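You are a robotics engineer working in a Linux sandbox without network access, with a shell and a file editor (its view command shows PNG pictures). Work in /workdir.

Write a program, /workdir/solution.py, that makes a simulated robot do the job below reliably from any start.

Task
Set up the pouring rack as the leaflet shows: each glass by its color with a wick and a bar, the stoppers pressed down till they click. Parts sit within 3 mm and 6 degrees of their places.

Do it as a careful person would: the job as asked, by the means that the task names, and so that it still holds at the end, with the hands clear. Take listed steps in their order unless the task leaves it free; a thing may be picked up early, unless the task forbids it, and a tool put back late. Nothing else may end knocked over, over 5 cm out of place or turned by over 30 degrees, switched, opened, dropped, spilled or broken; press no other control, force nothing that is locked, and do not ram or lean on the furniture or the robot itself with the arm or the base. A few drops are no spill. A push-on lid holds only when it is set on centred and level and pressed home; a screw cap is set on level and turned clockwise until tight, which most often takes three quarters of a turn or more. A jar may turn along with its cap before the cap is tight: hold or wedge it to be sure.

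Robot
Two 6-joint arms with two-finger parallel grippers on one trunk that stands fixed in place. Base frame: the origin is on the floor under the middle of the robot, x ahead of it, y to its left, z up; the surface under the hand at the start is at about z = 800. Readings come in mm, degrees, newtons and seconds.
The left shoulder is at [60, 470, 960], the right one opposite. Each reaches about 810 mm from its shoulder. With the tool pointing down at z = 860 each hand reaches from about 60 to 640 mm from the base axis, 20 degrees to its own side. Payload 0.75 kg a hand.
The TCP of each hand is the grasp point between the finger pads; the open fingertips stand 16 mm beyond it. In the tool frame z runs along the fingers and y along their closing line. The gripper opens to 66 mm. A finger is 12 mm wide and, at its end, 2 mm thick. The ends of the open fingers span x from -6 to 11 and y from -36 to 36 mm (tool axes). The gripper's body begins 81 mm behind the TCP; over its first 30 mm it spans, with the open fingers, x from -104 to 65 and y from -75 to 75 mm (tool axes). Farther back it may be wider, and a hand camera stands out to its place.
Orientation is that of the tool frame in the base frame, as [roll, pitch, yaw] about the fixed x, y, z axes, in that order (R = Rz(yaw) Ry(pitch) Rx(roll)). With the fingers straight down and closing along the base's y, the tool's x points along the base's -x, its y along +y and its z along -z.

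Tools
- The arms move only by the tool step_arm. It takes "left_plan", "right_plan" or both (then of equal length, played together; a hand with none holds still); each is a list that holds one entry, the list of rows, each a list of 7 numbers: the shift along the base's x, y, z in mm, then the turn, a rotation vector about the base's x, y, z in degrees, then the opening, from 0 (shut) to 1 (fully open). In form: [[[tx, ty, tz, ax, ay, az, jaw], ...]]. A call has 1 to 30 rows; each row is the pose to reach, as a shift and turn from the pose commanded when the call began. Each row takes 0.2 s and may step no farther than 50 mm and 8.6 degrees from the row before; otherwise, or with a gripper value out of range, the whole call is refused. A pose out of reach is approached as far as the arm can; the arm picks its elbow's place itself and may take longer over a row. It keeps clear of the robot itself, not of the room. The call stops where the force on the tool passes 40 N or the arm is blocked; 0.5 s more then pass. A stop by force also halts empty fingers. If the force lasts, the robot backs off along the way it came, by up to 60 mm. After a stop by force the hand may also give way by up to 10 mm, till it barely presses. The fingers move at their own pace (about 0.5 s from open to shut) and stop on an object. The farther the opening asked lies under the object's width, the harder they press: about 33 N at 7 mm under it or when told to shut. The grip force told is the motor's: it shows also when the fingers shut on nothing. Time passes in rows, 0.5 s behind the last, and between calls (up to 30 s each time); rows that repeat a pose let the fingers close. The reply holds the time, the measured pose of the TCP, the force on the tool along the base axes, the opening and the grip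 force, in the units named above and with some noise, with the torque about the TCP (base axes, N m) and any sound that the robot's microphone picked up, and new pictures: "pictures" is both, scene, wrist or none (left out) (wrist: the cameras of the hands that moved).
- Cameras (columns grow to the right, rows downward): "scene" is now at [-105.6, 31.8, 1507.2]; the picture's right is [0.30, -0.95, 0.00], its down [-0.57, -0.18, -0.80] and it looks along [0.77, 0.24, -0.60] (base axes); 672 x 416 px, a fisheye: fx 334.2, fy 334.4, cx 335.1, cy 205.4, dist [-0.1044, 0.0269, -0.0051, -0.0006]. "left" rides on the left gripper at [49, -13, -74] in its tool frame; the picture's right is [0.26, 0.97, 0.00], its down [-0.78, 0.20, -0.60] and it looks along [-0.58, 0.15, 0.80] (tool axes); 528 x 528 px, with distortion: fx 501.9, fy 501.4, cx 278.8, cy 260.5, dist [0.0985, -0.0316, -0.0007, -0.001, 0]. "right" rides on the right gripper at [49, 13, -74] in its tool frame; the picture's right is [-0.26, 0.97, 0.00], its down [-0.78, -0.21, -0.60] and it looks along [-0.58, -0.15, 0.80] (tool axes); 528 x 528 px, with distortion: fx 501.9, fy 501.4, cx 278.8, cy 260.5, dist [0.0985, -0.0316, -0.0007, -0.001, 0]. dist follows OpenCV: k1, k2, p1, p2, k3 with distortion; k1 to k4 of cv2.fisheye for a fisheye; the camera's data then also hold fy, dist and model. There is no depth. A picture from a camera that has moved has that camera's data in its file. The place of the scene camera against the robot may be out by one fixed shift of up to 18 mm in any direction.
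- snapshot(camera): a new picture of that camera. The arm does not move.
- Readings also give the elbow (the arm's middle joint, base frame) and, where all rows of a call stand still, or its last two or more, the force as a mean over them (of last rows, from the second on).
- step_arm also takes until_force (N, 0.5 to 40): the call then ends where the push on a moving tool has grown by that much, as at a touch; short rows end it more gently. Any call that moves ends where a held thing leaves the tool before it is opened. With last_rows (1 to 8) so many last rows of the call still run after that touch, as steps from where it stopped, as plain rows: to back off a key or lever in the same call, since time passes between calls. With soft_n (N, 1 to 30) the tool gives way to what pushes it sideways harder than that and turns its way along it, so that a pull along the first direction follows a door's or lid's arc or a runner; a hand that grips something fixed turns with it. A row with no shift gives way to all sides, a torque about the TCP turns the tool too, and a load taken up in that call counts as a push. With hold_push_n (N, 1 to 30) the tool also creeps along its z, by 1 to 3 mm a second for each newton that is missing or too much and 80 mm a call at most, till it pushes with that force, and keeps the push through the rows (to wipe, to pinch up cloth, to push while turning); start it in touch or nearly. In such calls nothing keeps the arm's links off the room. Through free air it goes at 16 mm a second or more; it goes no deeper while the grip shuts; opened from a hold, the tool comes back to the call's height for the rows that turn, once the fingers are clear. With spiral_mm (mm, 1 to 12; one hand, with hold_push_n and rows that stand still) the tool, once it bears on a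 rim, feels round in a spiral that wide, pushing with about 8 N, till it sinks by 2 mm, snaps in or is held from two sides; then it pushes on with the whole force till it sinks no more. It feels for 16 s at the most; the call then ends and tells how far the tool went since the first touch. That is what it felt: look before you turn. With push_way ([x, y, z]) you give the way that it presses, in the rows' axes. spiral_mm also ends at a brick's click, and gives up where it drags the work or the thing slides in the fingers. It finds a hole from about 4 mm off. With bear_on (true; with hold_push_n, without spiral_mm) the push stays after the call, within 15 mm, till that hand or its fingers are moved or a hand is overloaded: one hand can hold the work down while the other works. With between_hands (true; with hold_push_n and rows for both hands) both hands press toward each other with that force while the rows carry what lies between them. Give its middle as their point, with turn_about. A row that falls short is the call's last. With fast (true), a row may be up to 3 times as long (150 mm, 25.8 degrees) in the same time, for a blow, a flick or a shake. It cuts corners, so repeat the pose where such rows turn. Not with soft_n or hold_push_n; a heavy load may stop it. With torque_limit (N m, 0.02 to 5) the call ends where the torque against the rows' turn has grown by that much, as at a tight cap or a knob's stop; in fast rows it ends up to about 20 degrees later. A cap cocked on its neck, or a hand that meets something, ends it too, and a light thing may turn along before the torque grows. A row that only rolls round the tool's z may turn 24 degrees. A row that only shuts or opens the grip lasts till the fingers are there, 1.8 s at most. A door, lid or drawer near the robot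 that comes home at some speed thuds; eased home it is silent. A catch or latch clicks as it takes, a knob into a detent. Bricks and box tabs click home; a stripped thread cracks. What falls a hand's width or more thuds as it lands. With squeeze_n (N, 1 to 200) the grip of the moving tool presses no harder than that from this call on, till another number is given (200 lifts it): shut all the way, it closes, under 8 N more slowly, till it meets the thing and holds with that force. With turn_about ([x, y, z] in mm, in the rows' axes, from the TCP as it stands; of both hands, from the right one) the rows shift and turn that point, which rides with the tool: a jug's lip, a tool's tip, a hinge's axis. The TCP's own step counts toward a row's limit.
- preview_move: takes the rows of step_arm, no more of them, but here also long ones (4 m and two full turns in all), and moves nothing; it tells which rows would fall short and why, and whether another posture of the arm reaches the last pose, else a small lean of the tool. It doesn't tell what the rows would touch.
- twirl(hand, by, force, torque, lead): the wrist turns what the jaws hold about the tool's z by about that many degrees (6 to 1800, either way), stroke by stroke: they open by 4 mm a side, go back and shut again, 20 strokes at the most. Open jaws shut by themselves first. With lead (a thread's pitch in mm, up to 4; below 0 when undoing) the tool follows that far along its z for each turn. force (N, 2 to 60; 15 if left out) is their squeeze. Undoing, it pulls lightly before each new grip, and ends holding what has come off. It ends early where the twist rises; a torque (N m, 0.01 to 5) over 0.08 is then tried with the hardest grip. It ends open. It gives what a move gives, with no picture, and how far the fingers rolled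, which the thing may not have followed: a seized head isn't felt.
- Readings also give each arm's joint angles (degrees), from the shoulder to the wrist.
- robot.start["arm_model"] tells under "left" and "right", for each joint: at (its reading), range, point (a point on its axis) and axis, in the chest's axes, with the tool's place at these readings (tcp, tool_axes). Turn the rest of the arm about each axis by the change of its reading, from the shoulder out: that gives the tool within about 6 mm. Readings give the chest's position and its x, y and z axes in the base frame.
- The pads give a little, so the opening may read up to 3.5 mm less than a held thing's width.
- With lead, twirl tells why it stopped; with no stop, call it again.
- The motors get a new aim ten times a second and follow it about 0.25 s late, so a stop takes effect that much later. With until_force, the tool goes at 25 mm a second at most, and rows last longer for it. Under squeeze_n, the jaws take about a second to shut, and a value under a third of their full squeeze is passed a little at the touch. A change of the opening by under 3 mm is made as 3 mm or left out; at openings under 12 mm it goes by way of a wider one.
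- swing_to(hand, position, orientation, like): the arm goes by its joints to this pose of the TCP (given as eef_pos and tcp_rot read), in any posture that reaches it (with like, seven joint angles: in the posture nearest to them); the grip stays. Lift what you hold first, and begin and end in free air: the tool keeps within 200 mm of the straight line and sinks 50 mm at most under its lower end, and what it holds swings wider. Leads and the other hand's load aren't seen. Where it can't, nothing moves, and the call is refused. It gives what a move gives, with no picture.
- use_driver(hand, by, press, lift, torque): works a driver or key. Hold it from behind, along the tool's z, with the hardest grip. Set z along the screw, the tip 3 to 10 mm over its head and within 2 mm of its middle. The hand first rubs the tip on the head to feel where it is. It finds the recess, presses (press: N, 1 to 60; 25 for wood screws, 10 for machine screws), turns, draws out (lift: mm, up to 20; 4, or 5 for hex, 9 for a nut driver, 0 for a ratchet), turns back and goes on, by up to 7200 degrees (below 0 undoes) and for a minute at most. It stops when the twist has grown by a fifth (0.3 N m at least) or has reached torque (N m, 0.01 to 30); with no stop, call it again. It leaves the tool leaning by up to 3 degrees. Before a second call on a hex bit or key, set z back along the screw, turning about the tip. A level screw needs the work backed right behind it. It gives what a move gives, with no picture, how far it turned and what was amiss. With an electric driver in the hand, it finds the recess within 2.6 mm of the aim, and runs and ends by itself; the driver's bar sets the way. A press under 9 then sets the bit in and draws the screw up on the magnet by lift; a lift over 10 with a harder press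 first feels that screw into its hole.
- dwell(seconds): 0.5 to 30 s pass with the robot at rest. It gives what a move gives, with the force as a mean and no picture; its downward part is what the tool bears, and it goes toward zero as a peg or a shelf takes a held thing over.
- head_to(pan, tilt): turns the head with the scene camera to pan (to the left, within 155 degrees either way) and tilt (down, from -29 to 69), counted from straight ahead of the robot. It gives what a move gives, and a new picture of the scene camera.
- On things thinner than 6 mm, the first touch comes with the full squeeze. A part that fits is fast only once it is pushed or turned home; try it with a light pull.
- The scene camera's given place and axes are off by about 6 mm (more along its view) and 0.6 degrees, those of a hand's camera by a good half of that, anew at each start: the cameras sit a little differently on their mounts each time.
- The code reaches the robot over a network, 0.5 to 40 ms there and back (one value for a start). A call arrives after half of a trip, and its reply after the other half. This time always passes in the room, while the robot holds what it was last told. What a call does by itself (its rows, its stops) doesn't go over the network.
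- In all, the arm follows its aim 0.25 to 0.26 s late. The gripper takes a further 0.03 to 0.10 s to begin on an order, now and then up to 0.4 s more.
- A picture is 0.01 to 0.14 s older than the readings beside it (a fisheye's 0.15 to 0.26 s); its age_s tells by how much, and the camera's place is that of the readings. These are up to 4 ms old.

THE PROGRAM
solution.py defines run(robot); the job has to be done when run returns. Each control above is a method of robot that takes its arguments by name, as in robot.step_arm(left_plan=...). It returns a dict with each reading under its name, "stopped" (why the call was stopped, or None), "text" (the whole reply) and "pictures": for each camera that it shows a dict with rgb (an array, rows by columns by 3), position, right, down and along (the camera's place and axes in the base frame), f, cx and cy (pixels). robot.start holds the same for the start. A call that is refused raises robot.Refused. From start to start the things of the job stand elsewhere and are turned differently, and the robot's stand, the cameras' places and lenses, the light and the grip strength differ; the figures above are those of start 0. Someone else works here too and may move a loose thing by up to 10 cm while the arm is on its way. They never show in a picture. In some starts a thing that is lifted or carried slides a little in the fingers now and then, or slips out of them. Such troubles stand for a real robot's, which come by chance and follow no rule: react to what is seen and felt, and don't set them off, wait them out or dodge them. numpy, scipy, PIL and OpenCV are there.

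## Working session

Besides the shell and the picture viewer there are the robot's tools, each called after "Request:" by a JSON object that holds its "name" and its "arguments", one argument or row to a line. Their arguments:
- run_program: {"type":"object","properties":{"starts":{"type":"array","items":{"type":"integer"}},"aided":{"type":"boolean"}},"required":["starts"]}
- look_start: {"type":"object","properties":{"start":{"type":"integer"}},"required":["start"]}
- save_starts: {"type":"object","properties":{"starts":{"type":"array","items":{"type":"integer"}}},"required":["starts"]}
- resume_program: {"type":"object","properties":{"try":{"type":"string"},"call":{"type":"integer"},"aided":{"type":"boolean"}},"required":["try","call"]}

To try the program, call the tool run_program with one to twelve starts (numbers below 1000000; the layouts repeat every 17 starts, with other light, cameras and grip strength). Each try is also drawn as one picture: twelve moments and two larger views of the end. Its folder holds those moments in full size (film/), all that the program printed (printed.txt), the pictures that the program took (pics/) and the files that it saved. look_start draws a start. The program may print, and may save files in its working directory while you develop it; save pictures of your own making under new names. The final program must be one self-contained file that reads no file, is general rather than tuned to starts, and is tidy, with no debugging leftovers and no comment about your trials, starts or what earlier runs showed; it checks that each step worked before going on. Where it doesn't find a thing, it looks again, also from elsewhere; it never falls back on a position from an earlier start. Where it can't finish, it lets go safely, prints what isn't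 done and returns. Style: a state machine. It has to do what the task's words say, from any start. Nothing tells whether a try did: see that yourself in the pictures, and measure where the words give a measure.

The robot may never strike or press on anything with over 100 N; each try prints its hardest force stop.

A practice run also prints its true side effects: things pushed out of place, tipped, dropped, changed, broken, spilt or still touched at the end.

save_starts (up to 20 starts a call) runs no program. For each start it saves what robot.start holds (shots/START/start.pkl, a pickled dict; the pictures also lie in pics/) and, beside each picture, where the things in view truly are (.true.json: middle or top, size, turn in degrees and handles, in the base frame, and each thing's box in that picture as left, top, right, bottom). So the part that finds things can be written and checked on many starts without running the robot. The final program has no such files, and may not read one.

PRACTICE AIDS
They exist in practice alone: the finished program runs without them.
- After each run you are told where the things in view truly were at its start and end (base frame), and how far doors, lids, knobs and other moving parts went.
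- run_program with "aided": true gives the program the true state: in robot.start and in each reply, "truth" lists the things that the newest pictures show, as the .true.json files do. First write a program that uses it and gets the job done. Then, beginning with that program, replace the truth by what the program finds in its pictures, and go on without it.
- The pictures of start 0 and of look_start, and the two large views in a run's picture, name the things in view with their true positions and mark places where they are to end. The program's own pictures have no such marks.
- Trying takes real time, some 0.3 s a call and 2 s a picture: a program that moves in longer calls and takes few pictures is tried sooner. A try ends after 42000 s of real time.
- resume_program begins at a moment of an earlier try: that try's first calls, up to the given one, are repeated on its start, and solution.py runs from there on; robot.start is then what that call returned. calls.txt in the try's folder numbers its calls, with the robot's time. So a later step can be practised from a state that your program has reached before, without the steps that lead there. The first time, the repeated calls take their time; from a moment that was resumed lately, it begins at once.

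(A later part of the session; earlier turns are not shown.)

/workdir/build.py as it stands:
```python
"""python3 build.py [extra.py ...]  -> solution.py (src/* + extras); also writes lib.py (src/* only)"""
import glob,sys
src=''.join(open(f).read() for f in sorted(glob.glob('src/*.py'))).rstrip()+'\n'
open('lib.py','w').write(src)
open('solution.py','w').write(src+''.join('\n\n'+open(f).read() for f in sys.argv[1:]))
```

```bash
cd /workdir && cat src/50_bench.py src/55_find.py src/60_plan.py
```

```text
# ------------------------------------------------------------------------------------- the bench

class Part:
    """A part where it was last seen, and the place in the rack that it fills, if any."""

    def __init__(self, kind, T):
        self.kind, self.shape, self.pose = kind, kind.shape, T
        self.colour = self.seat = self.place = None
        self.held = False

    @property
    def centre(self):
        return apply(self.pose, self.shape.centre[None])[0]

    def __str__(self):
        return f"{self.seat + ' ' if self.seat else ''}{self.kind.name}"


class Place:
    """Where a part belongs, in the rack's frame, and the place that it rests on."""

    def __init__(self, kind, seat, height, below=None):
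        self.kind, self.seat, self.below = kind, seat, below
        self.local = upright([*SEATS.get(seat, (0, 0)), RACK_FLOOR + height], 90)
        self.part = None

    def under(self, kind):
        """The place of that kind in its seat, at or below it."""
        return self if self.kind is kind else self.below.under(kind)

    def __str__(self):
        return f"{self.kind.name} of the {self.seat} seat" if self.seat else self.kind.name


def leaflet_steps():
    """The places that each of the leaflet's steps fills."""
    steps, below = [], {}
    for kind, height in ((GLASS, 0), (WICK, GLASS_FLOOR), (BAR, RIM - BAR_FEET),
                         (STOPPER, RIM - BAR_FEET + BAR_HEIGHT)):
        below = {seat: Place(kind, seat, height, below.get(seat)) for seat in SEATS}
        steps.append(list(below.values()))
    return steps + [[Place(MARKER, None, 0)]]


class Bench:
    """What is known to stand on the table."""

    def __init__(self):
        self.rack = self.leaflet = None
        self.mats, self.parts, self.lost, self.dots = [], [], [], {}
        self.written_off = Counter()

    def missing(self):
        """How many parts of each kind are still to be found."""
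        return Counter({kind: kind.count for kind in KINDS}) - Counter(part.kind for part in self.parts) - self.written_off

    def loose(self):
        return [part for part in self.parts if not part.place and not part.held]

    def lose(self, part):
        self.parts.remove(part)
        self.lost.append(part)

    def on_rack(self, part):
        return self.level(apply(part.pose, part.shape.skin)).max() == TABLE + RACK_TOP

    def solids(self, *but):
        """The shapes, with poses, that may hide something."""
        things = [(part.shape, part.pose) for part in self.parts if part not in but and not part.held]
        if self.rack is not None and RACK not in but:
            things.append((RACK, self.rack))
        return things + [(HOLDER, mat @ HOLDER_ON_MAT) for mat in self.mats[1:]]

    def obstacles(self, *but):
        things = [(UNSEEN if self.missing() else TABLETOP, pose(TABLE * Z)), *self.solids(*but)]
        return things + [(MAT, mat) for mat in self.mats] + [(BACKGROUND, self.leaflet)] * (self.leaflet is not None)

    def level(self, points):
        """The height of the table, mat or rack under some points."""
        points = points * [1, 1, 0] + (TABLE + 1) * Z
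        slabs = [(RACK, self.rack, RACK_TOP), *((MAT, mat, MAT_THICKNESS) for mat in self.mats)]
        return TABLE + np.max([top * (shape.distance(apply(inv(T), points)) < 0) for shape, T, top in slabs], 0)

    def free_spots(self, part):
        """Flat spots on and between the mats, and the room round each."""
        corners = np.vstack([apply(mat, MAT.solids[0].corners) for mat in self.mats])
        spots = np.mgrid[200:650:10, -700:700:10, TABLE + 4:TABLE + 5].reshape(3, -1).T
        spots = spots[Hull(corners + (corners - corners.mean(0)) * [0, 0, 9]).distance(spots) < -22]
        spots[:, 2] = self.level(spots)
        radius = norm(part.shape.skin[:, :2], axis=1).max()
        rim = about(Z, np.arange(0, 360, 30))[..., 0] * (radius + 8)
        spots = spots[(self.level((spots[:, None] + rim).reshape(-1, 3)).reshape(-1, 12) == spots[:, 2:]).all(1)]
        room = np.min([shape.distance(apply(inv(T), spots + 10 * Z)) for shape, T in self.solids(part)], 0) - radius
        free = (room > 14) & (spots[:, 2] < TABLE + RACK_TOP)
        return spots[free], room[free]


def crowding(tools, bodies, things):
    """How close some shapes on the tool come to the things at each tool pose; infinite where it is too close.

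    Each body is a shape, its pose in the tool frame and the least gap that it needs.
    """
    costs, poses = np.zeros(tools.shape[:-2]).ravel(), tools.reshape(-1, 4, 4)
    for (shape, T, least), (other, where) in itertools.product(bodies, things):
        left = np.flatnonzero(np.isfinite(costs))
        room = (shape.gap(inv(where) @ poses[left] @ T, other, least + 15) - least) / 3.5
        costs[left] += np.where(room < 0, np.inf, 2 * np.exp(-abs(room)) - 2 * np.exp(-15 / 3.5))
    return costs.reshape(tools.shape[:-2])


# ------------------------------------------------------------------------------- finding things

def find_rack(view, centre, reach, yaws, levels=(TABLE,), spread=(4, 4, 8, 0.1, 0.1, 3)):
    guess = scan(view, RACK, levels, centre, reach, yaws, step=3)[0][1]
    return Fit(RACK, guess, doubt(spread), [view])


def find_mat(view, centre):
    """The mat near a point: roughly by its green, then by its edges."""
    ground = np.moveaxis(np.mgrid[-280:281:5, -340:341:5, 0:1], 0, -1)[:, :, 0] + [*centre, TABLE]
    red, green, _ = np.moveaxis(sample(view.shade, view.project(ground)), -1, 0)
    share = cv2.blur(np.clip(green - red, -0.1, 0.1), (64, 41))[20:-20, 32:-32]
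    centre = ground[20:-20, 32:-32][np.unravel_index(share.argmax(), share.shape)]
    return Fit(MAT, scan(view, MAT, [TABLE], centre, 21, range(-20, 21, 2), step=3)[0][1],
               doubt([4, 4, 0.1, 0.1, 0.1, 2]), [view])


def unsure(kind, T, shift, lean, turn, pivot=None):
    """The covariance of a resting part that may be off by a shift, and lean or be turned about a point of it."""
    frame = pose(kind.shape.centre if pivot is None else pivot, T[:3, :3].T)
    return doubt([shift, shift, min(shift, 3), lean, lean, 0 if kind.round and tilt(T) < 10 else turn], frame)


def showing(views, shape, T, things, share=0.5):
    return [view for view in views if view.shows(view.pose, apply(T, shape.skin[::3]), things).mean() > share]


def colour(views, points, things):
    colours = np.vstack([view.colours(points, things) for view in views])
    return np.median(colours, 0) if len(colours) else np.full(3, np.nan)


def hints(bench, views, kind, rests):
    """Poses, best first, at which the views may show a part of this kind on the table, a mat or the rack."""
    found, height = [], TABLE + MAT_THICKNESS
    for view, rest in itertools.product(views, rests):
        eye, axis = view.pose[:3, 3], view.pose[:3, 2]
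        yaws = np.arange(0, 360 if 45 < tilt(rest) < 135 else 1 if kind.round else 180, 7.5)
        centre = eye + axis * (height + 25 - eye[2]) / min(axis[2], -0.5)
        for score, T in scan(view, kind.shape, [height], centre, 180, yaws, rest, count=8):
            sight = apply(T, kind.shape.centre[None])[0] - eye
            T = shifted(T, sight * (bench.level(T[None, :3, 3])[0] - height) / sight[2])
            behind = BACKGROUND.distance(apply(inv(bench.leaflet), T[None, :3, 3] + 5 * Z))[0] < -5
            if not behind and (not kind.tint or kind.tint(*colour([view], apply(T, kind.swatch), ()))):
                found.append((score, T))
    return [T for _, T in sorted(found, key=lambda hint: -hint[0])]


def merit(bench, kind, fit, things):
    """How well a fit shows such a part.

    The marker's edges are faint. A stopper has to be red all over, too, and not sunk in what it rests on.
    """
    if kind is not STOPPER or not fit.matched:
        return fit.matched + 0.12 * (kind is MARKER)
    colours = np.vstack([view.colours(apply(fit.pose, kind.swatch), things) for view in fit.views])
    sunk = bench.level(fit.pose[None, :3, 3])[0] - apply(fit.pose, kind.shape.skin)[:, 2].min()
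    return fit.matched + kind.tint(*colours.T).sum() / (len(colours) + 1) - 0.8 - 0.03 * np.clip(sunk - 1.5, 0, 3)


def best_fit(bench, kind, T, views, things):
    """The best match near a pose and its merit, allowing for a glass that leans and a stopper that has fallen over."""
    guesses = [(T, unsure(kind, T, 3, 5, 5))]
    if kind is GLASS:
        guesses.append((T, unsure(kind, T, 3, 12, 5, RIM * Z)))
    if kind is STOPPER:
        centre = apply(T, kind.shape.centre[None])[0]
        for rest, yaw in itertools.product(kind.rests, range(0, 360, 45)):
            if yaw == 0 or rest is kind.rests[1]:
                guess = upright(centre - 7.7 * Z, yaw) @ rest
                guesses.append((guess, unsure(kind, guess, 3, 3, 15)))
    fits = [Fit(kind.shape, guess, prior, views, things) for guess, prior in guesses]
    best = max(fits, key=lambda fit: merit(bench, kind, fit, things)).pose
    fit = Fit(kind.shape, best, unsure(kind, best, 1.5, 3, 5), views, things)
    return fit.pose, merit(bench, kind, fit, things)


def discover(bench, views, kind, rests):
    """Adds to the bench such missing parts of a kind as the views show."""
    tried, things = [], bench.solids()
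    for T in [part.pose for part in bench.lost if part.kind is kind] + hints(bench, views, kind, rests):
        if not bench.missing()[kind] or len(tried) > 30:
            return
        taken = any(norm(apply(where, shape.centre[None]) - apply(T, kind.shape.centre[None])) < 13
                    for shape, where in things)
        if taken or any(norm((T - other)[:3, 3]) < 10 and (T[:3, 2] @ other[:3, 2]) > 0.9 for other in tried):
            continue
        tried.append(T)
        seen = showing(views, kind.shape, T, things)
        if len(seen) < 2:
            continue
        T, sure = best_fit(bench, kind, T, seen, things)
        overlap = min(kind.shape.gap(inv(where) @ T[None], shape, 5)[0] for shape, where in things) < -3.5
        if sure > 0.64 and not overlap:
            part = Part(kind, T)
            part.colour = colour(seen, apply(T, kind.swatch), things) if kind is GLASS else None
            bench.parts.append(part)
            things = bench.solids()


def take_stock(bench, views):
    """Brings the bench's loose parts up to date with some views; tells whether any had moved."""
    moved = False
    for part in bench.loose():
        things, before = bench.solids(part), part.centre
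        if seen := showing(views, part.shape, part.pose, things, 0.7):
            fit = Fit(part.shape, part.pose, unsure(part.kind, part.pose, 3, 3, 4), seen, things)
            if fit.worst < 0.3:
                bench.lose(part)
                moved = True
            elif len(seen) > 1 and fit.matched > 0.55:
                part.pose = fit.pose
                moved |= norm(part.centre - before) > 6
    for rests in (slice(1), slice(1, None)):
        for kind in bench.missing():
            discover(bench, views, kind, kind.rests[rests])
    glasses = [part for part in bench.parts if part.kind is GLASS and not part.seat]
    seats = [seat for seat in SEATS if all(part.seat != seat for part in bench.parts)]
    if glasses:
        hues, dots = (np.diff(np.log(np.array(colours) + 10)) for colours in
                      ([glass.colour for glass in glasses], [bench.dots[seat] for seat in seats]))
        for i, j in zip(*linear_sum_assignment(norm(hues[:, None] - dots, axis=-1) ** 2)):
            glasses[i].seat = seats[j]
    return moved


# ---------------------------------------------------------------------------------- planning

class Move:
    """One carry: an arm takes a part by a grip and sets it down at a pose, which may be a place in the rack."""

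    def __init__(self, arm, part, grip, turn, to, place):
        self.arm, self.part, self.grip, self.turn, self.to, self.place = arm, part, grip, turn, to, place
        self.attempts = 0


def levelled(kind, T):
    """The pose of a round part with its y axis level, as a lying one has to be gripped along that."""
    return T @ upright(np.zeros(3), heading(T[2, :2]) if kind.round and 10 < tilt(T) < 170 else 0)


class Planner:
    """Chooses grips, ways and viewpoints that are within the arms' reach and clear of the things."""

    RELAY = 2.5

    def __init__(self, bench, arms):
        self.bench, self.arms = bench, arms
        self.setbacks = Counter()

    def rate(self, arm, part, T, holds, opening):
        """The cost of having the part at T, for each of its like turns and each of some tool poses in its frame."""
        tools = (T @ part.kind.turns)[:, None] @ holds
        q = arm.cal.joints(tools)
        slant = arm.kin.way_down(q) * 18
        costs = np.maximum(arm.strain(q), arm.strain(arm.cal.joints(shifted(tools, slant + 45 * Z))))
        things = [(part.shape, T), *self.bench.obstacles(part)]
        bodies = [(HAND, np.eye(4), 7), (fingers(round(opening)), np.eye(4), 1.2)]
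        for shift, weight in ((0 * slant, 0.5), (slant, 0.5), (slant + 25 * Z, 0.3), (0 * slant + 35 * Z, 0.3)):
            left = np.isfinite(costs)
            costs[left] += weight * crowding(shifted(tools, shift)[left], bodies, things)
        return costs

    def table(self, part, T):
        """The costs of having the part at T, by arm, like turn and grip."""
        grips = part.kind.grips
        costs = np.zeros((len(self.arms), len(part.kind.turns), len(grips)))
        for opening in {grip.opening for grip in grips}:
            which = [i for i, grip in enumerate(grips) if grip.opening == opening]
            for row, arm in zip(costs, self.arms):
                row[:, which] = self.rate(arm, part, T, np.array([grips[i].pose for i in which]), opening)
        return costs

    def source(self, part):
        part.pose = levelled(part.kind, part.pose)
        setbacks = [[self.setbacks[part, arm, grip] for grip in part.kind.grips] for arm in self.arms]
        return self.table(part, part.pose) + np.array(setbacks)[:, None]

    def target(self, part, place):
        faults = [[grip.fault + self.setbacks[place, arm, grip] for grip in part.kind.grips] for arm in self.arms]
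        return self.table(part, self.bench.rack @ place.local).min(1) + faults

    def relays(self, part):
        """Poses to put a part down at on its way: first those that both arms reach, then roomy ones."""
        spots, room = self.bench.free_spots(part)
        reach = np.array([norm((spots - arm.kin.shoulder)[:, :2], axis=1) for arm in self.arms])
        near = reach[np.argmin([norm(part.centre - arm.kin.shoulder) for arm in self.arms])]
        for costs in (reach.max(0) - np.minimum(room, 50), abs(near - 430) / 3 - np.minimum(room, 110)):
            for _ in range(min(4, len(spots))):
                spot = spots[costs.argmin()]
                costs = costs + 1e3 * (norm(spots - spot, axis=1) < 35)
                for rest in part.kind.rests[:1 + (tilt(part.pose) > 25)]:
                    spun = part.kind.round and tilt(rest) < 45
                    for yaw in range(0, 1 if spun else 360 if tilt(rest) > 45 else 180, 45):
                        yield levelled(part.kind, upright(spot, yaw) @ rest)

    def first_move(self, part, source, targets):
        """The first move on the cheapest way to one of some places (with their costs), by relays if need be."""
        stops = [(self.bench.rack @ place.local, place, costs, 0.0) for place, costs in targets]
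        if min((source.min(1) + costs).min() for _, costs in targets) > self.RELAY + 3:
            relays = [(T, self.table(part, T).min(1)) for T in self.relays(part)]
            for _ in range(2):
                onward = np.min([costs + rest for _, _, costs, rest in stops], 0)
                stops += [(T, None, costs, (costs + onward).min() + self.RELAY) for T, costs in relays]
        totals = np.array([source + costs[:, None] + rest for _, _, costs, rest in stops])
        stop, arm, turn, grip = np.unravel_index(totals.argmin(), totals.shape)
        if np.isfinite(totals.min()):
            return Move(self.arms[arm], part, part.kind.grips[grip], part.kind.turns[turn], *stops[stop][:2])

    def next_move(self, parts, places):
        """A move toward filling one of the places with one of the parts; the hardest places come first."""
        sources = [self.source(part) for part in parts]
        targets = [self.target(parts[0], place) for place in places]
        costs = np.array([[min((source.min(1) + target).min(), 2 * self.RELAY + source.min() + target.min(), 50)
                           if part.seat in (None, place.seat) else 1e3 for target, place in zip(targets, places)]
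                          for source, part in zip(sources, parts)])
        pairs = zip(*linear_sum_assignment(costs))
        for i, j in sorted(pairs, key=lambda pair: sources[pair[0]].min() - 0.5 * min(targets[pair[1]].min(), 9)):
            if move := self.first_move(parts[i], sources[i], [(places[j], targets[j])]):
                return move

    def aside(self, part):
        """A move that takes a part out of the way."""
        source = self.source(part)
        for T in reversed(list(self.relays(part))):
            totals = source + self.table(part, T).min(1)[:, None]
            arm, turn, grip = np.unravel_index(totals.argmin(), totals.shape)
            if np.isfinite(totals.min()) and norm(T[:3, 3] - part.pose[:3, 3]) > 50:
                return Move(self.arms[arm], part, part.kind.grips[grip], part.kind.turns[turn], T, None)

    def like_turn(self, move, T):
        """Of the poses like T, the best one at which to set down the part as it is held; or None."""
        costs = self.rate(move.arm, move.part, T, inv(move.arm.hold)[None], move.grip.opening)[:, 0]
        return T @ move.part.kind.turns[costs.argmin()] if np.isfinite(costs.min()) else None

    def bodies(self, arm, least):
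        shapes = [(HAND, np.eye(4)), (fingers(round(arm.width)), np.eye(4)), *arm.load]
        return [(shape, T, least) for shape, T in shapes]

    def unease(self, arm, tools, least):
        """The cost of tool poses in free air."""
        costs = arm.strain(arm.cal.joints(tools))
        left = np.isfinite(costs)
        costs[left] += 0.5 * crowding(tools[left], self.bodies(arm, least), self.bench.obstacles())
        return costs

    def way(self, arm, T):
        """Joint readings that lead straight up, over the things and straight down to a tool pose; or None."""
        things, heights = self.bench.obstacles(), np.array([0, 30, 60, 100, 150, 210.0])
        ups, downs = (np.array([end, *arm.raised(end, heights[1:])]) for end in (arm.tool, T))
        for i, j in sorted(itertools.product(range(len(heights)), repeat=2), key=lambda pair: heights[list(pair)].sum()):
            start, end = arm.cal.joints(ups[i]), arm.cal.joints(downs[j])
            tools = arm.cal.tool(np.linspace(start, end, int(abs(end - start).max() / 1.5) + 2))
            far = np.min([norm(tools[:, :3, 3] - stop[:3, 3], axis=1) for stop in (arm.tool, T)], 0) > 70
            if all(np.isfinite(crowding(poses, self.bodies(arm, least), things)).all()
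                   for poses, least in ((tools[far], 24), (tools[~far], 8))):
                return [*arm.straight(*ups[:i + 1], step=16), *arm.swing(start, end),
                        *arm.straight(*downs[j::-1], step=16)]

    def vantages(self, arm, around, points, things):
        """Two tool poses above `around` that show some points well, from different sides; the nearer one last."""
        offsets = np.mgrid[-44:45:22, -44:45:22, 25:126:25].reshape(3, -1).T
        tools = shifted(around, offsets)
        costs = self.unease(arm, tools, 9) + norm(offsets, axis=1) / 45
        tools, costs = tools[np.isfinite(costs)], costs[np.isfinite(costs)]
        if len(tools) < 2:
            return []
        cameras, points = tools @ arm.cal.mount(), points[::len(points) // 50 + 1]
        shown = Lens(arm.picture, arm.riders).shows(cameras, points, things, border=25).mean(1)
        costs += 6 * (1 - shown / max(shown.max(), 0.01))
        sights = unit(cameras[:, :3, 3] - points.mean(0))
        parallax = np.degrees(norm(sights[:, None] - sights, axis=-1))
        pairs = 1.3 * costs + costs[:, None] + 4 * np.exp(-(parallax / 13) ** 2)
        return tools[list(np.unravel_index(pairs.argmin(), pairs.shape))]

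    def outlooks(self, arm, aim, distances, leans):
        """Tool poses that have a point in the upper, free half of the picture; their postures and costs."""
        distance, lean, azimuth = np.array(list(itertools.product(distances, leans, range(0, 360, 15)))).T
        R, camera = pointing(azimuth, lean), arm.cal.mount()
        tools = pose(aim - np.einsum("nij,nj->ni", R, apply(camera, np.outer(distance, [0, -0.17, 1]))), R)
        costs = self.unease(arm, tools, 20)
        left = np.isfinite(costs)
        return tools[left], arm.cal.joints(tools[left]), costs[left]

    def rack_views(self, arm, count):
        """Postures, as unlike as may be, from which the arm sees the rack; in a handy order."""
        aim = self.bench.rack[:3, 3] + RACK_TOP * Z
        _, q, costs = self.outlooks(arm, aim, (210, 250, 300), (-20, -5, 10, 25, 40))
        q, chosen = q[costs < max(2, np.median(costs))], [arm.q]
        for _ in range(count):
            chosen.append(q[norm((q[:, None] - chosen) / [1, 1, 1, 1.3, 1, 3], axis=-1).min(1).argmax()])
        return in_order(arm, chosen[1:])

    def tour(self, arm, spots):
        """Tool poses from which all that stands on these spots is seen twice."""
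        aims = spots[np.linspace(0, len(spots) - 1, 14).astype(int)]
        tools, q, costs = map(np.concatenate, zip(*(self.outlooks(arm, aim, (300, 350), (0, 18, 35)) for aim in aims)))
        cameras, points = tools @ arm.cal.mount(), np.vstack([spots, spots + 70 * Z])
        shown = Lens(arm.picture, arm.riders).shows(cameras, points, border=25)
        shown &= norm(points - cameras[:, None, :3, 3], axis=-1) < 400
        wanted, chosen = np.full(len(points), 2), []
        while len(q) and len(chosen) < 12:
            gains = shown @ np.maximum(wanted, 0) / (1 + 0.15 * costs)
            best = gains.argmax()
            if gains[best] < 0.04 * len(points):
                break
            chosen.append(q[best])
            wanted -= shown[best]
            shown[norm(cameras[:, :3, 3] - cameras[best, :3, 3], axis=1) < 60] = False
        return [arm.cal.tool(posture) for posture in in_order(arm, chosen)]


def in_order(arm, postures):
    """The postures, each followed by the nearest of those left."""
    ordered, left = [arm.q], list(postures)
    while left:
        ordered.append(left.pop(np.argmin([(abs(q - ordered[-1]) / arm.PACE).max() for q in left])))
    return np.array(ordered[1:])
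```

```bash
cd /workdir && cat src/10_geometry.py src/20_shapes.py src/30_vision.py; cat dev.py rec.py; cat tmp/cs.sh
```

```text
# ---------------------------------------------------------------------------------- geometry

X, Y, Z = np.eye(3)


def rot(vector):
    """Rotation matrices of rotation vectors."""
    vector = np.asarray(vector, float)
    matrices = Rotation.from_rotvec(vector.reshape(-1, 3), degrees=True).as_matrix()
    return matrices.reshape(vector.shape[:-1] + (3, 3))


def about(axis, angle):
    return rot(np.multiply.outer(angle, axis))


def rotvec(R):
    return Rotation.from_matrix(R.reshape(-1, 3, 3)).as_rotvec(degrees=True).reshape(R.shape[:-1])


def pose(p=(0, 0, 0), R=np.eye(3)):
    p = np.asarray(p, float)
    T = np.zeros(np.broadcast_shapes(p.shape[:-1], R.shape[:-2]) + (4, 4))
    T[..., :3, :3], T[..., :3, 3], T[..., 3, 3] = R, p, 1
    return T


def upright(p, yaw=0.0):
    return pose(p, about(Z, yaw))


def twist(x):
    """The pose of a shift x[:3] and a turn x[3:]."""
    return pose(x[..., :3], rot(x[..., 3:]))


def untwist(T):
    return np.concatenate([T[..., :3, 3], rotvec(T[..., :3, :3])], -1)


def shifted(T, by):
    return pose(by) @ T


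def apply(T, points):
    """Points (n, 3) in the frames T (..., 4, 4)."""
    return points @ np.swapaxes(T[..., :3, :3], -1, -2) + T[..., None, :3, 3]


def unit(v):
    return v / np.maximum(norm(v, axis=-1, keepdims=True), 1e-9)


def wrap(angle, period=360.0):
    return (angle + period / 2) % period - period / 2


def heading(v):
    return np.degrees(np.arctan2(v[..., 1], v[..., 0]))


def tilt(T):
    return np.degrees(np.arccos(np.clip(T[..., 2, 2], -1, 1)))


def pointing(azimuth, lean):
    """Tool axes with the camera toward `azimuth` and the fingers leaning that way from straight down."""
    return about(Z, azimuth) @ about(Y, -np.asarray(lean, float)) @ np.diag([1.0, -1.0, -1.0])


def line(start, end, step=12.0, swing=5.0):
    """Poses from start (left out) to end."""
    shift, turn = end[:3, 3] - start[:3, 3], rotvec(end[:3, :3] @ start[:3, :3].T)
    count = int(max(norm(shift) / step, norm(turn) / swing)) + 1
    part = np.arange(1, count + 1)[:, None] / count
    return pose(start[:3, 3] + part * shift, rot(part * turn) @ start[:3, :3])


def doubt(spread, frame=np.eye(4)):
    """The covariance of a pose that may be off by `spread` along and about the axes of a frame fixed to it."""
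    R, p = frame[:3, :3], frame[:3, 3]
    carried = np.block([[R, np.radians(np.cross(p, R.T).T)], [0 * R, R]])
    return carried @ np.diag(np.square(spread)) @ carried.T + 1e-5 * np.eye(6)


# ------------------------------------------------------------------------------------ shapes

class Hull:
    """The convex solid round some corners."""

    def __init__(self, corners):
        self.corners = np.array(corners, float)
        self.planes = np.unique(ConvexHull(self.corners).equations.round(6), axis=0)

    def distance(self, points):
        heights = self.planes[:, :3] @ points.reshape(-1, 3).T + self.planes[:, 3:]
        return heights.max(0).reshape(points.shape[:-1])

    def edges(self, spacing):
        touching = abs(self.corners @ self.planes[:, :3].T + self.planes[:, 3]) < 1e-2
        return np.vstack([segment(self.corners[i], self.corners[j], spacing)
                          for i, j in itertools.combinations(range(len(touching)), 2)
                          if (touching[i] & touching[j]).sum() > 1])

    def flanks(self, spacing, eye=None):
        return np.zeros((0, 6))


class Taper:
    """An upright cylinder or cone, from radius r0 at height z0 to r1 at z1."""

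    def __init__(self, z0, r0, z1, r1, at=(0, 0)):
        self.ends = [(np.r_[at, z0], r0), (np.r_[at, z1], r1)]
        self.middle, self.half = np.r_[at, (z0 + z1) / 2], (z1 - z0) / 2
        self.radius, self.slope = (r0 + r1) / 2, (r1 - r0) / (z1 - z0)

    def distance(self, points):
        x, y, z = np.moveaxis(points - self.middle, -1, 0)
        side = (np.hypot(x, y) - self.radius - self.slope * z) / np.hypot(1, self.slope)
        return np.maximum(side, abs(z) - self.half)

    def edges(self, spacing):
        return np.vstack([ring(centre, radius, spacing) for centre, radius in self.ends])

    def flanks(self, spacing, eye=None):
        """Lines up its side: all round, or the two that bound it as seen from `eye`."""
        if eye is None:
            angles = np.linspace(0, 360, max(3, int(6.3 * self.radius / spacing)), endpoint=False)
        else:
            eye = eye - self.middle
            cosine = (self.radius + self.slope * eye[2]) / max(norm(eye[:2]), 1e-6)
            if abs(cosine) > 0.95:
                return np.zeros((0, 6))
            angles = heading(eye) + np.degrees(np.arccos(cosine)) * np.array([-1, 1])
        return np.vstack([segment(*(centre + radius * out for centre, radius in self.ends), spacing)
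                          for out in about(Z, angles)[..., 0]])


def block(xs, ys, zs):
    return Hull(list(itertools.product(xs, ys, zs)))


def segment(a, b, spacing):
    """Rows of a point and the direction of the edge that it lies on."""
    count = max(2, int(norm(b - a) / spacing))
    return np.c_[a + (np.arange(count)[:, None] + 0.5) / count * (b - a), np.tile(unit(b - a), (count, 1))]


def ring(centre, radius, spacing):
    axes = about(Z, np.linspace(0, 360, max(10, int(6.3 * radius / spacing)), endpoint=False))
    return np.c_[centre + radius * axes[..., 0], axes[..., 1]]


class Shape:
    """Solids less holes, with painted marks; its origin is the middle of its underside."""

    def __init__(self, solids, holes=(), marks=(), spacing=2.0):
        self.solids, self.holes, self.spacing = solids, holes, spacing
        edges = np.vstack([piece.edges(spacing) for piece in (*solids, *holes)])
        across = unit(np.cross(edges[:, 3:], [0.36, 0.48, 0.8]))
        turns = rot(np.multiply.outer(np.arange(0, 360, 10), edges[:, 3:]))
        filled = (self.distance(edges[:, :3] + 0.3 * (turns @ across[..., None])[..., 0]) < 0).mean(0)
        self.creases = np.vstack([edges[(filled > 0.1) & (filled < 0.44)], *marks])
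        self.skin = np.vstack([lines(max(spacing, 6))[:, :3] for solid in solids
                               for lines in (solid.edges, solid.flanks)])
        self.centre = (self.skin.min(0) + self.skin.max(0)) / 2
        self.size = norm(self.skin - self.centre, axis=1).max()

    def distance(self, points):
        """At least so far the points are from it; below zero inside."""
        d = np.min([solid.distance(points) for solid in self.solids], 0)
        for hole in self.holes:
            d = np.maximum(d, -hole.distance(points))
        return d

    def hides(self, points, eye, margin):
        """Whether the line from each point to the eye comes nearer to it than `margin`."""
        ways, length = unit(eye - points), norm(eye - points, axis=1)
        along = ((self.centre - points) * ways).sum(1)
        open_ = np.flatnonzero(norm(points + along[:, None] * ways - self.centre, axis=1) < self.size + margin)
        gone, hidden = np.maximum(along - self.size - margin, 0.3), np.zeros(len(points), bool)
        end = np.minimum(along + self.size + margin, length - 25)
        while len(open_ := open_[gone[open_] < end[open_]]):
            d = self.distance(points[open_] + gone[open_, None] * ways[open_]) - margin
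            hidden[open_] = d < 0
            gone[open_] += np.maximum(d, np.minimum(0.3 + 0.2 * gone[open_], 2.0))
            open_ = open_[d >= 0]
        return hidden

    def outline(self, eye):
        """The edges that are seen from `eye`."""
        flanks = np.vstack([solid.flanks(self.spacing, eye) for solid in self.solids])
        edges = np.vstack([self.creases, flanks[abs(self.distance(flanks[:, :3])) < 0.1]])
        endways = abs((unit(eye - edges[:, :3]) * edges[:, 3:]).sum(1)) > 0.985
        return edges[~endways & ~self.hides(edges[:, :3], eye, -0.12)]

    def gap(self, poses, other, enough):
        """How near it comes to another shape from each of these poses in that one's frame, up to `enough`."""
        back = inv(poses)
        near = np.maximum(other.distance(apply(poses, self.centre[None])[:, 0]) - self.size,
                          self.distance(apply(back, other.centre[None])[:, 0]) - other.size) < enough
        gaps = np.full(len(poses), float(enough))
        if near.any():
            gaps[near] = np.minimum(other.distance(apply(poses[near], self.skin)).min(1),
                                    self.distance(apply(back[near], other.skin)).min(1))
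        return np.minimum(gaps, enough)


# ------------------------------------------------------------------------------------ vision

def camera_pose(picture):
    u, _, vt = np.linalg.svd(np.c_[picture["right"], picture["down"], picture["along"]])
    return pose(picture["position"], u @ vt)


def sample(image, pixels):
    """The image at pixels (rows, columns, 2)."""
    return cv2.remap(image, pixels.astype(np.float32), None, cv2.INTER_LINEAR, borderMode=cv2.BORDER_REPLICATE)


class Lens:
    """A camera, and the shapes (with poses in its axes) that ride in front of it."""

    def __init__(self, picture, riders=()):
        self.riders, self.size = riders, np.array(picture["rgb"].shape[1::-1])
        self.focal = np.array([picture["f"], picture["fy"]])
        self.middle = np.array([picture["cx"], picture["cy"]])
        self.dist, self.fisheye = np.array(picture["dist"]), picture["model"] == "fisheye"

    def pixels(self, points):
        """Where points given in its axes appear."""
        x, y, z = np.moveaxis(points, -1, 0)
        x, y, k = x / np.maximum(z, 1), y / np.maximum(z, 1), self.dist
        r2 = x * x + y * y + 1e-12
        if self.fisheye:
            angle = np.arctan(r2 ** 0.5)
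            scale = angle * np.polyval([*k[::-1], 1], angle ** 2) / r2 ** 0.5
            return np.stack([x * scale, y * scale], -1) * self.focal + self.middle
        scale = np.polyval([k[4], k[1], k[0], 1], np.minimum(r2, 1.5))
        bent = [x * scale + 2 * k[2] * x * y + k[3] * (r2 + 2 * x * x),
                y * scale + 2 * k[3] * x * y + k[2] * (r2 + 2 * y * y)]
        return np.stack(bent, -1) * self.focal + self.middle

    def shows(self, cameras, points, things=(), border=4):
        """Which points it shows from each of some poses, unhidden by the riders and the things."""
        local = apply(inv(cameras), points)
        pixels = self.pixels(local)
        shown = ((pixels > border) & (pixels < self.size - 1 - border)).all(-1)
        points, eyes = np.broadcast_arrays(points, cameras[..., None, :3, 3])
        for group, targets, origins, margin in ((self.riders, local, 0 * local, 0.6), (things, points, eyes, -0.2)):
            for shape, T in group:
                shown[shown] = ~shape.hides(apply(inv(T), targets[shown]), apply(inv(T), origins[shown]), margin)
        return shown


class View(Lens):
    """A picture and the true pose of its camera."""

    def __init__(self, picture, camera, riders=()):
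        super().__init__(picture, riders)
        self.pose = camera
        self.rgb = cv2.GaussianBlur(picture["rgb"].astype(np.float32), (0, 0), 0.7)
        self.shade = np.log(self.rgb + 25)
        self.light = cv2.GaussianBlur(self.rgb.mean(-1), (0, 0), 5) + 25
        self.grain = max(float(np.median(norm(self.shade[2:] - self.shade[:-2], axis=-1))), 0.015)

    def project(self, points):
        return self.pixels((points - self.pose[:3, 3]) @ self.pose[:3, :3])

    def outline(self, shape, T, things):
        edges = shape.outline(apply(inv(T), self.pose[None, :3, 3])[0])
        return edges[self.shows(self.pose, apply(T, edges[:, :3]), things)]

    def colours(self, points, things):
        """The colours of those points that it shows."""
        pixels = self.project(points[self.shows(self.pose, points, things)]).round().astype(int)
        return self.rgb[pixels[:, 1], pixels[:, 0]]

    def profiles(self, edges, T, offsets):
        """The contrast across each edge at offsets (px) from it, and how far it moves as T is twisted."""
        pixels = self.project(apply(T, edges[:, :3]))
        along = unit(self.project(apply(T, edges[:, :3] + 0.05 * edges[:, 3:])) - pixels)
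        across = np.c_[along[:, 1], -along[:, 0]]
        moved = self.project(apply(T @ twist(0.01 * np.eye(6)), edges[:, :3])) - pixels
        grid = pixels[:, None] + offsets[:, None] * across[:, None]
        steps = [sample(self.rgb, grid + (aside * along + across)[:, None])
                 - sample(self.rgb, grid + (aside * along - across)[:, None]) for aside in (-2, 0, 2)]
        contrast = norm(np.mean(steps, 0), axis=-1) - 0.7 * norm(np.std(steps, 0), axis=-1)
        noise = 3 * self.grain * sample(self.light, pixels[:, None])
        return np.maximum(contrast, 0) / noise, (moved * across).sum(-1).T / 0.01


class Fit:
    """The pose at which a shape's edges match those in some views.

    `prior` is the covariance of the guess. `matched` is the share of the visible edges that were
    found, `worst` that share in the view where it is least.
    """

    def __init__(self, shape, guess, prior, views, things=()):
        self.pose, self.guess, self.views = guess, guess, views
        self.covariance, self.firmness = prior, inv(prior)
        self.matched = self.worst = 0.0
        for stage in (self.search, self.refine):
            self.edges = [view.outline(shape, self.pose, things) for view in views]
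            if sum(map(len, self.edges)) < 10:
                return
            stage()

    def profiles(self, offsets, every=1):
        pairs = [view.profiles(edges[::every], self.pose, offsets)
                 for view, edges in zip(self.views, self.edges) if len(edges)]
        return (np.vstack(column) for column in zip(*pairs))

    def search(self):
        """Narrows a cloud of trial poses down on the best match."""
        draws = np.random.default_rng(0).normal(size=(3000, 6))
        cloud, offsets = self.covariance * 1.7, np.arange(-50.0, 51)
        for _ in range(6):
            contrast, slopes = self.profiles(offsets, sum(map(len, self.edges)) // 200 + 1)
            trials = draws @ np.linalg.cholesky(cloud).T
            shifts = trials @ slopes.T
            blur = np.clip(shifts.std() / 6, 0.7, 4)
            reward = cv2.GaussianBlur(contrast ** 2 / (1 + contrast ** 2), (0, 1), blur)
            scores = reward[np.arange(len(reward)), np.clip(np.rint(shifts) + 50, 0, 100).astype(int)].mean(1)
            strayed = untwist(inv(self.guess) @ self.pose) + trials
            best = trials[np.argsort(np.log(scores + 1e-6) - 0.008 * (strayed @ self.firmness * strayed).sum(1))[-30:]]
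            self.pose = self.pose @ twist(best[-8:].mean(0))
            cloud = np.cov(best.T) + 0.1 * cloud

    def refine(self):
        offsets = np.arange(-5, 5.1, 0.5)
        for window in (2.5, 2.0, 1.5, 1.5):
            contrast, slopes = self.profiles(offsets)
            before, peak, after = contrast[:, :-2], contrast[:, 1:-1], contrast[:, 2:]
            weighted = np.sqrt(peak) * (peak >= np.maximum(before, after)) * np.exp(-0.5 * (offsets[1:-1] / window) ** 2)
            pick = np.arange(len(peak)), weighted.argmax(1)
            before, peak, after = before[pick], peak[pick], after[pick]
            found = offsets[1:-1][pick[1]] + 0.25 * np.clip((before - after) / (before - 2 * peak + after - 1e-6), -1, 1)
            trust = peak ** 2 / (1 + peak ** 2) * (weighted[pick] > 0)
            strayed, step = untwist(inv(self.guess) @ self.pose), np.zeros(6)
            for _ in range(5):
                misses = found - slopes @ step
                weights = trust / (1 + (misses / (0.4 * window)) ** 2) ** 2
                self.covariance = inv(slopes.T * weights @ slopes + self.firmness)
                step = self.covariance @ (slopes.T @ (weights * found) - self.firmness @ strayed)
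            self.pose = self.pose @ twist(step)
        hits = (abs(misses) < 1.2) & (trust > 0.35)
        by_view = np.split(hits, np.cumsum([len(edges) for edges in self.edges]))
        self.matched, self.worst = hits.mean(), min(some.mean() for some in by_view if len(some) > 4)


def scan(view, shape, levels, centre, reach, yaws, rest=np.eye(4), step=2.0, count=1):
    """Scores and poses, best first, at which the shape's outline from above matches the view.

    The search covers a square that reaches so far from `centre`, with the shape resting on each of the levels.
    """
    face = shape.outline(apply(inv(rest), 1e5 * Z[None])[0])
    points, ways = apply(rest, face[:, :3]), face[:, 3:] @ rest[:3, :3].T
    height = points[(norm(points[:, :2], axis=1) + 0.01 * points[:, 2]).argmax(), 2]
    points, ways = (rows[abs(points[:, 2] - height) < 6] for rows in (points, ways))
    rim = int(norm(points[:, :2], axis=1).max() / step) + 2
    cells = int(reach / step)
    offsets = np.arange(-cells - rim, cells + rim + 1) * step
    ground = np.stack(np.meshgrid(centre[0] + offsets, centre[1] + offsets, 0.0, indexing="ij"), -1)[:, :, 0]
    trials, scores = list(itertools.product(levels, yaws)), []
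    for level in levels:
        pixels = view.project(ground + (level + height) * Z)
        flat = sample(view.shade, pixels)
        slope = (cv2.Sobel(flat, cv2.CV_32F, 0, 1) + 1j * cv2.Sobel(flat, cv2.CV_32F, 1, 0)) / 4
        field = (slope ** 2).sum(-1) / ((abs(slope) ** 2).sum(-1) + (4 * view.grain) ** 2)
        field *= ((pixels > 3) & (pixels < view.size - 4)).all(-1)
        field = cv2.GaussianBlur(np.dstack([field.real, field.imag]).astype(np.float32), (0, 0), 0.6)
        for yaw in yaws:
            R = about(Z, yaw)
            i, j = np.rint((points @ R.T)[:, :2] / step + rim).astype(int).T
            doubled = 2 * np.radians(heading(ways @ R.T) + 90)
            stencil = np.zeros((2 * rim + 1, 2 * rim + 1, 2), np.float32)
            np.add.at(stencil, (i, j), np.c_[np.cos(doubled), np.sin(doubled)] / len(points))
            scores.append(cv2.matchTemplate(field, stencil, cv2.TM_CCORR))
    best, which, poses = np.max(scores, 0), np.argmax(scores, 0), []
    for _ in range(count):
        i, j = np.unravel_index(best.argmax(), best.shape)
        level, yaw = trials[which[i, j]]
        poses.append((best[i, j], upright(ground[i + rim, j + rim] + level * Z, yaw) @ rest))
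        cv2.circle(best, (int(j), int(i)), int(0.7 * rim), -1.0, -1)
    return poses
REPLAY=None
import time,builtins
TRACE=[]
def tr(*a): TRACE.append(' '.join(map(str,a)))
def f1(v): return '['+' '.join('%.1f'%x for x in np.ravel(v))+']'
_look=Arm.look
def look(self):
    n=len(self.robot.log)
    try: return _look(self)
    finally:
        self.robot.log[n][2].update(cam=self.tool@self.cal.mount(),tool=self.tool,width=self.width,hold=self.hold,held=self.part and self.part.kind.name)
        if self.part: tr('   hold@%d'%n,f1(untwist(self.hold@JOB.move.grip.pose)),'w',self.width)
Arm.look=look
_fit=Fit.__init__
NAMES={id(RACK):'rack',id(MAT):'mat',id(LEAFLET):'leaflet',**{id(k.shape):k.name for k in KINDS}}
def fit(self,shape,guess,prior,views,things=()):
    _fit(self,shape,guess,prior,views,things); R=JOB.robot
    if R.tag not in('overview','calibrate','survey','search'):
        d=np.r_[apply(self.pose,shape.centre[None])[0]-apply(guess,shape.centre[None])[0],rotvec(self.pose[:3,:3]@guess[:3,:3].T)]
        tr('     fit',NAMES[id(shape)],len(views),'%.2f/%.2f'%(self.matched,self.worst),f1(d))
        R.log[-1][2].setdefault('fits',[]).append((NAMES[id(shape)],self.pose,self.matched))
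Fit.__init__=fit
_ci=Arm.close_in
def close_in(self,point,target,R,height):
    _ci(self,point,target,R,height); tr('   close_in off',f1(self.off(point,target)),'rot',f1(rotvec(self.tool[:3,:3]@R.T)),'F',self.force,'q',self.q.round())
Arm.close_in=close_in
_cmd=Arm.command
def command(self,rows,rest=2):
    try: _cmd(self,rows,rest)
    finally:
        r=self.robot.log[-1][2]; r.update(tool=self.tool,side=self.side)
        if r.get('heard'): tr('   cmd@%d'%(len(self.robot.log)-1),r.get('heard'),'F',self.force)
Arm.command=command
_low=Arm.lower
def lower(self,point,target):
    F=self.force; _low(self,point,target); tr('   lower off',f1(self.off(point,target)),'dF %.1f'%(self.force-F))
Arm.lower=lower
_add=Calibration.add
def add(self,q,known,seen,cov):
    self.errs=getattr(self,'errs',[])+[norm(untwist(inv(known)@self.tool(q)@self.mount()@seen)[:3])]
    _add(self,q,known,seen,cov)
Calibration.add=add
def traced(name):
    f=getattr(Job,name)
    def g(self):
        self.robot.tag=name; t=time.process_time(); n=len(self.robot.log); m=self.move
        tr(f'{name}@{n-1}',*([m.part,m.arm.side,'lean',round(np.degrees(np.arctan2(m.grip.pose[0,2],-m.grip.pose[2,2]))),'from',m.part.centre.round(),'tilt',tilt(m.part.pose).round(),'to',m.place or m.to[:3,3].round()] if name=='locate' else []))
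        try: return f(self)
        except Trouble as e: tr('TROUBLE',name,len(self.robot.log)-1,e); raise
        finally:
            self.robot.log[-1][2]['bench']=dict(rack=self.bench.rack,mats=list(self.bench.mats),leaflet=self.bench.leaflet,parts=[(p.kind.name,p.pose,p.seat) for p in self.bench.parts if not p.held],placed=[bool(p.place) for p in self.bench.parts if not p.held])
            if name=='calibrate': tr('  ',*[f1(getattr(a.cal,'errs',[])) for a in self.arms])
            if time.process_time()-t>8: tr('   cpu %.0f'%(time.process_time()-t))
    g.__name__=name
    setattr(Job,name,g)
for name in 'overview calibrate survey choose locate pick carry thread insert seat click release verify recover search inspect finish put_down let_go relocate'.split():
    if hasattr(Job,name): traced(name)
def run(robot):
    global JOB
    R=Rec(robot,REPLAY); JOB=Job(R)
    try: JOB.run()
    finally:
        R.save(); open('trace.txt','w').write('\n'.join(TRACE)+'\n'); print('calls',len(R.log),'cpu %.0f'%time.process_time())
import pickle,glob
class Rec:
    """dev: records all replies; replays those of an earlier run up to a call"""
    def __init__(s,robot,replay=None):
        s.robot=robot; s.start=robot.start; s.Refused=robot.Refused; s.tag=''; s.old=[]
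        if replay:
            s.old=pickle.load(open(glob.glob(f'/workdir/runs/{replay[0]}*/log.pkl')[0],'rb'))[:replay[1]+1]; s.start=s.old[0][2]
        s.log=[('start',{},dict(s.start),'')]
    def __getattr__(s,name):
        def call(**kw):
            if len(s.log)<len(s.old):
                n,_,r,_=s.old[len(s.log)]; assert n==name,(len(s.log),n,name)
            else: r=getattr(s.robot,name)(**kw)
            s.log.append((name,kw,dict(r),s.tag)); return r
        return call
    def save(s): pickle.dump(s.log,open('log.pkl','wb'))
np.set_printoptions(suppress=True,linewidth=200,precision=2)
#!/bin/bash
# compact trace: one line per move
awk '/^locate/{printf "\n%s",$0} /^TROUBLE|^search|^recover|^inspect|^put_down|^let_go/{printf "\n  !! %s",$0} /close_in off/{printf " c%s,%s,%s",$3,$4,$5} /lower off/{printf " L%s,%s,%s/%s",$3,$4,$5,$7} /cmd@/{printf " %s%s",$2,$4} /^verify/{v=1} v&&/     fit/{printf " V%s:%s,%s,%s,%s,%s,%s",$4,$5,$6,$7,$8,$9,$10; v=0}' $1/trace.txt | sed 's/locate//; s/ of the [a-z]* seat//; s/from \[[^]]*\] //; s/tilt [01].0 //; s/[][]//g'; echo
```

```bash
cd /workdir && export OMP_NUM_THREADS=1 OPENBLAS_NUM_THREADS=1 && python3 build.py rec.py dev.py && cp -r src tmp/src_ctx5
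```

```text
(no output)
```

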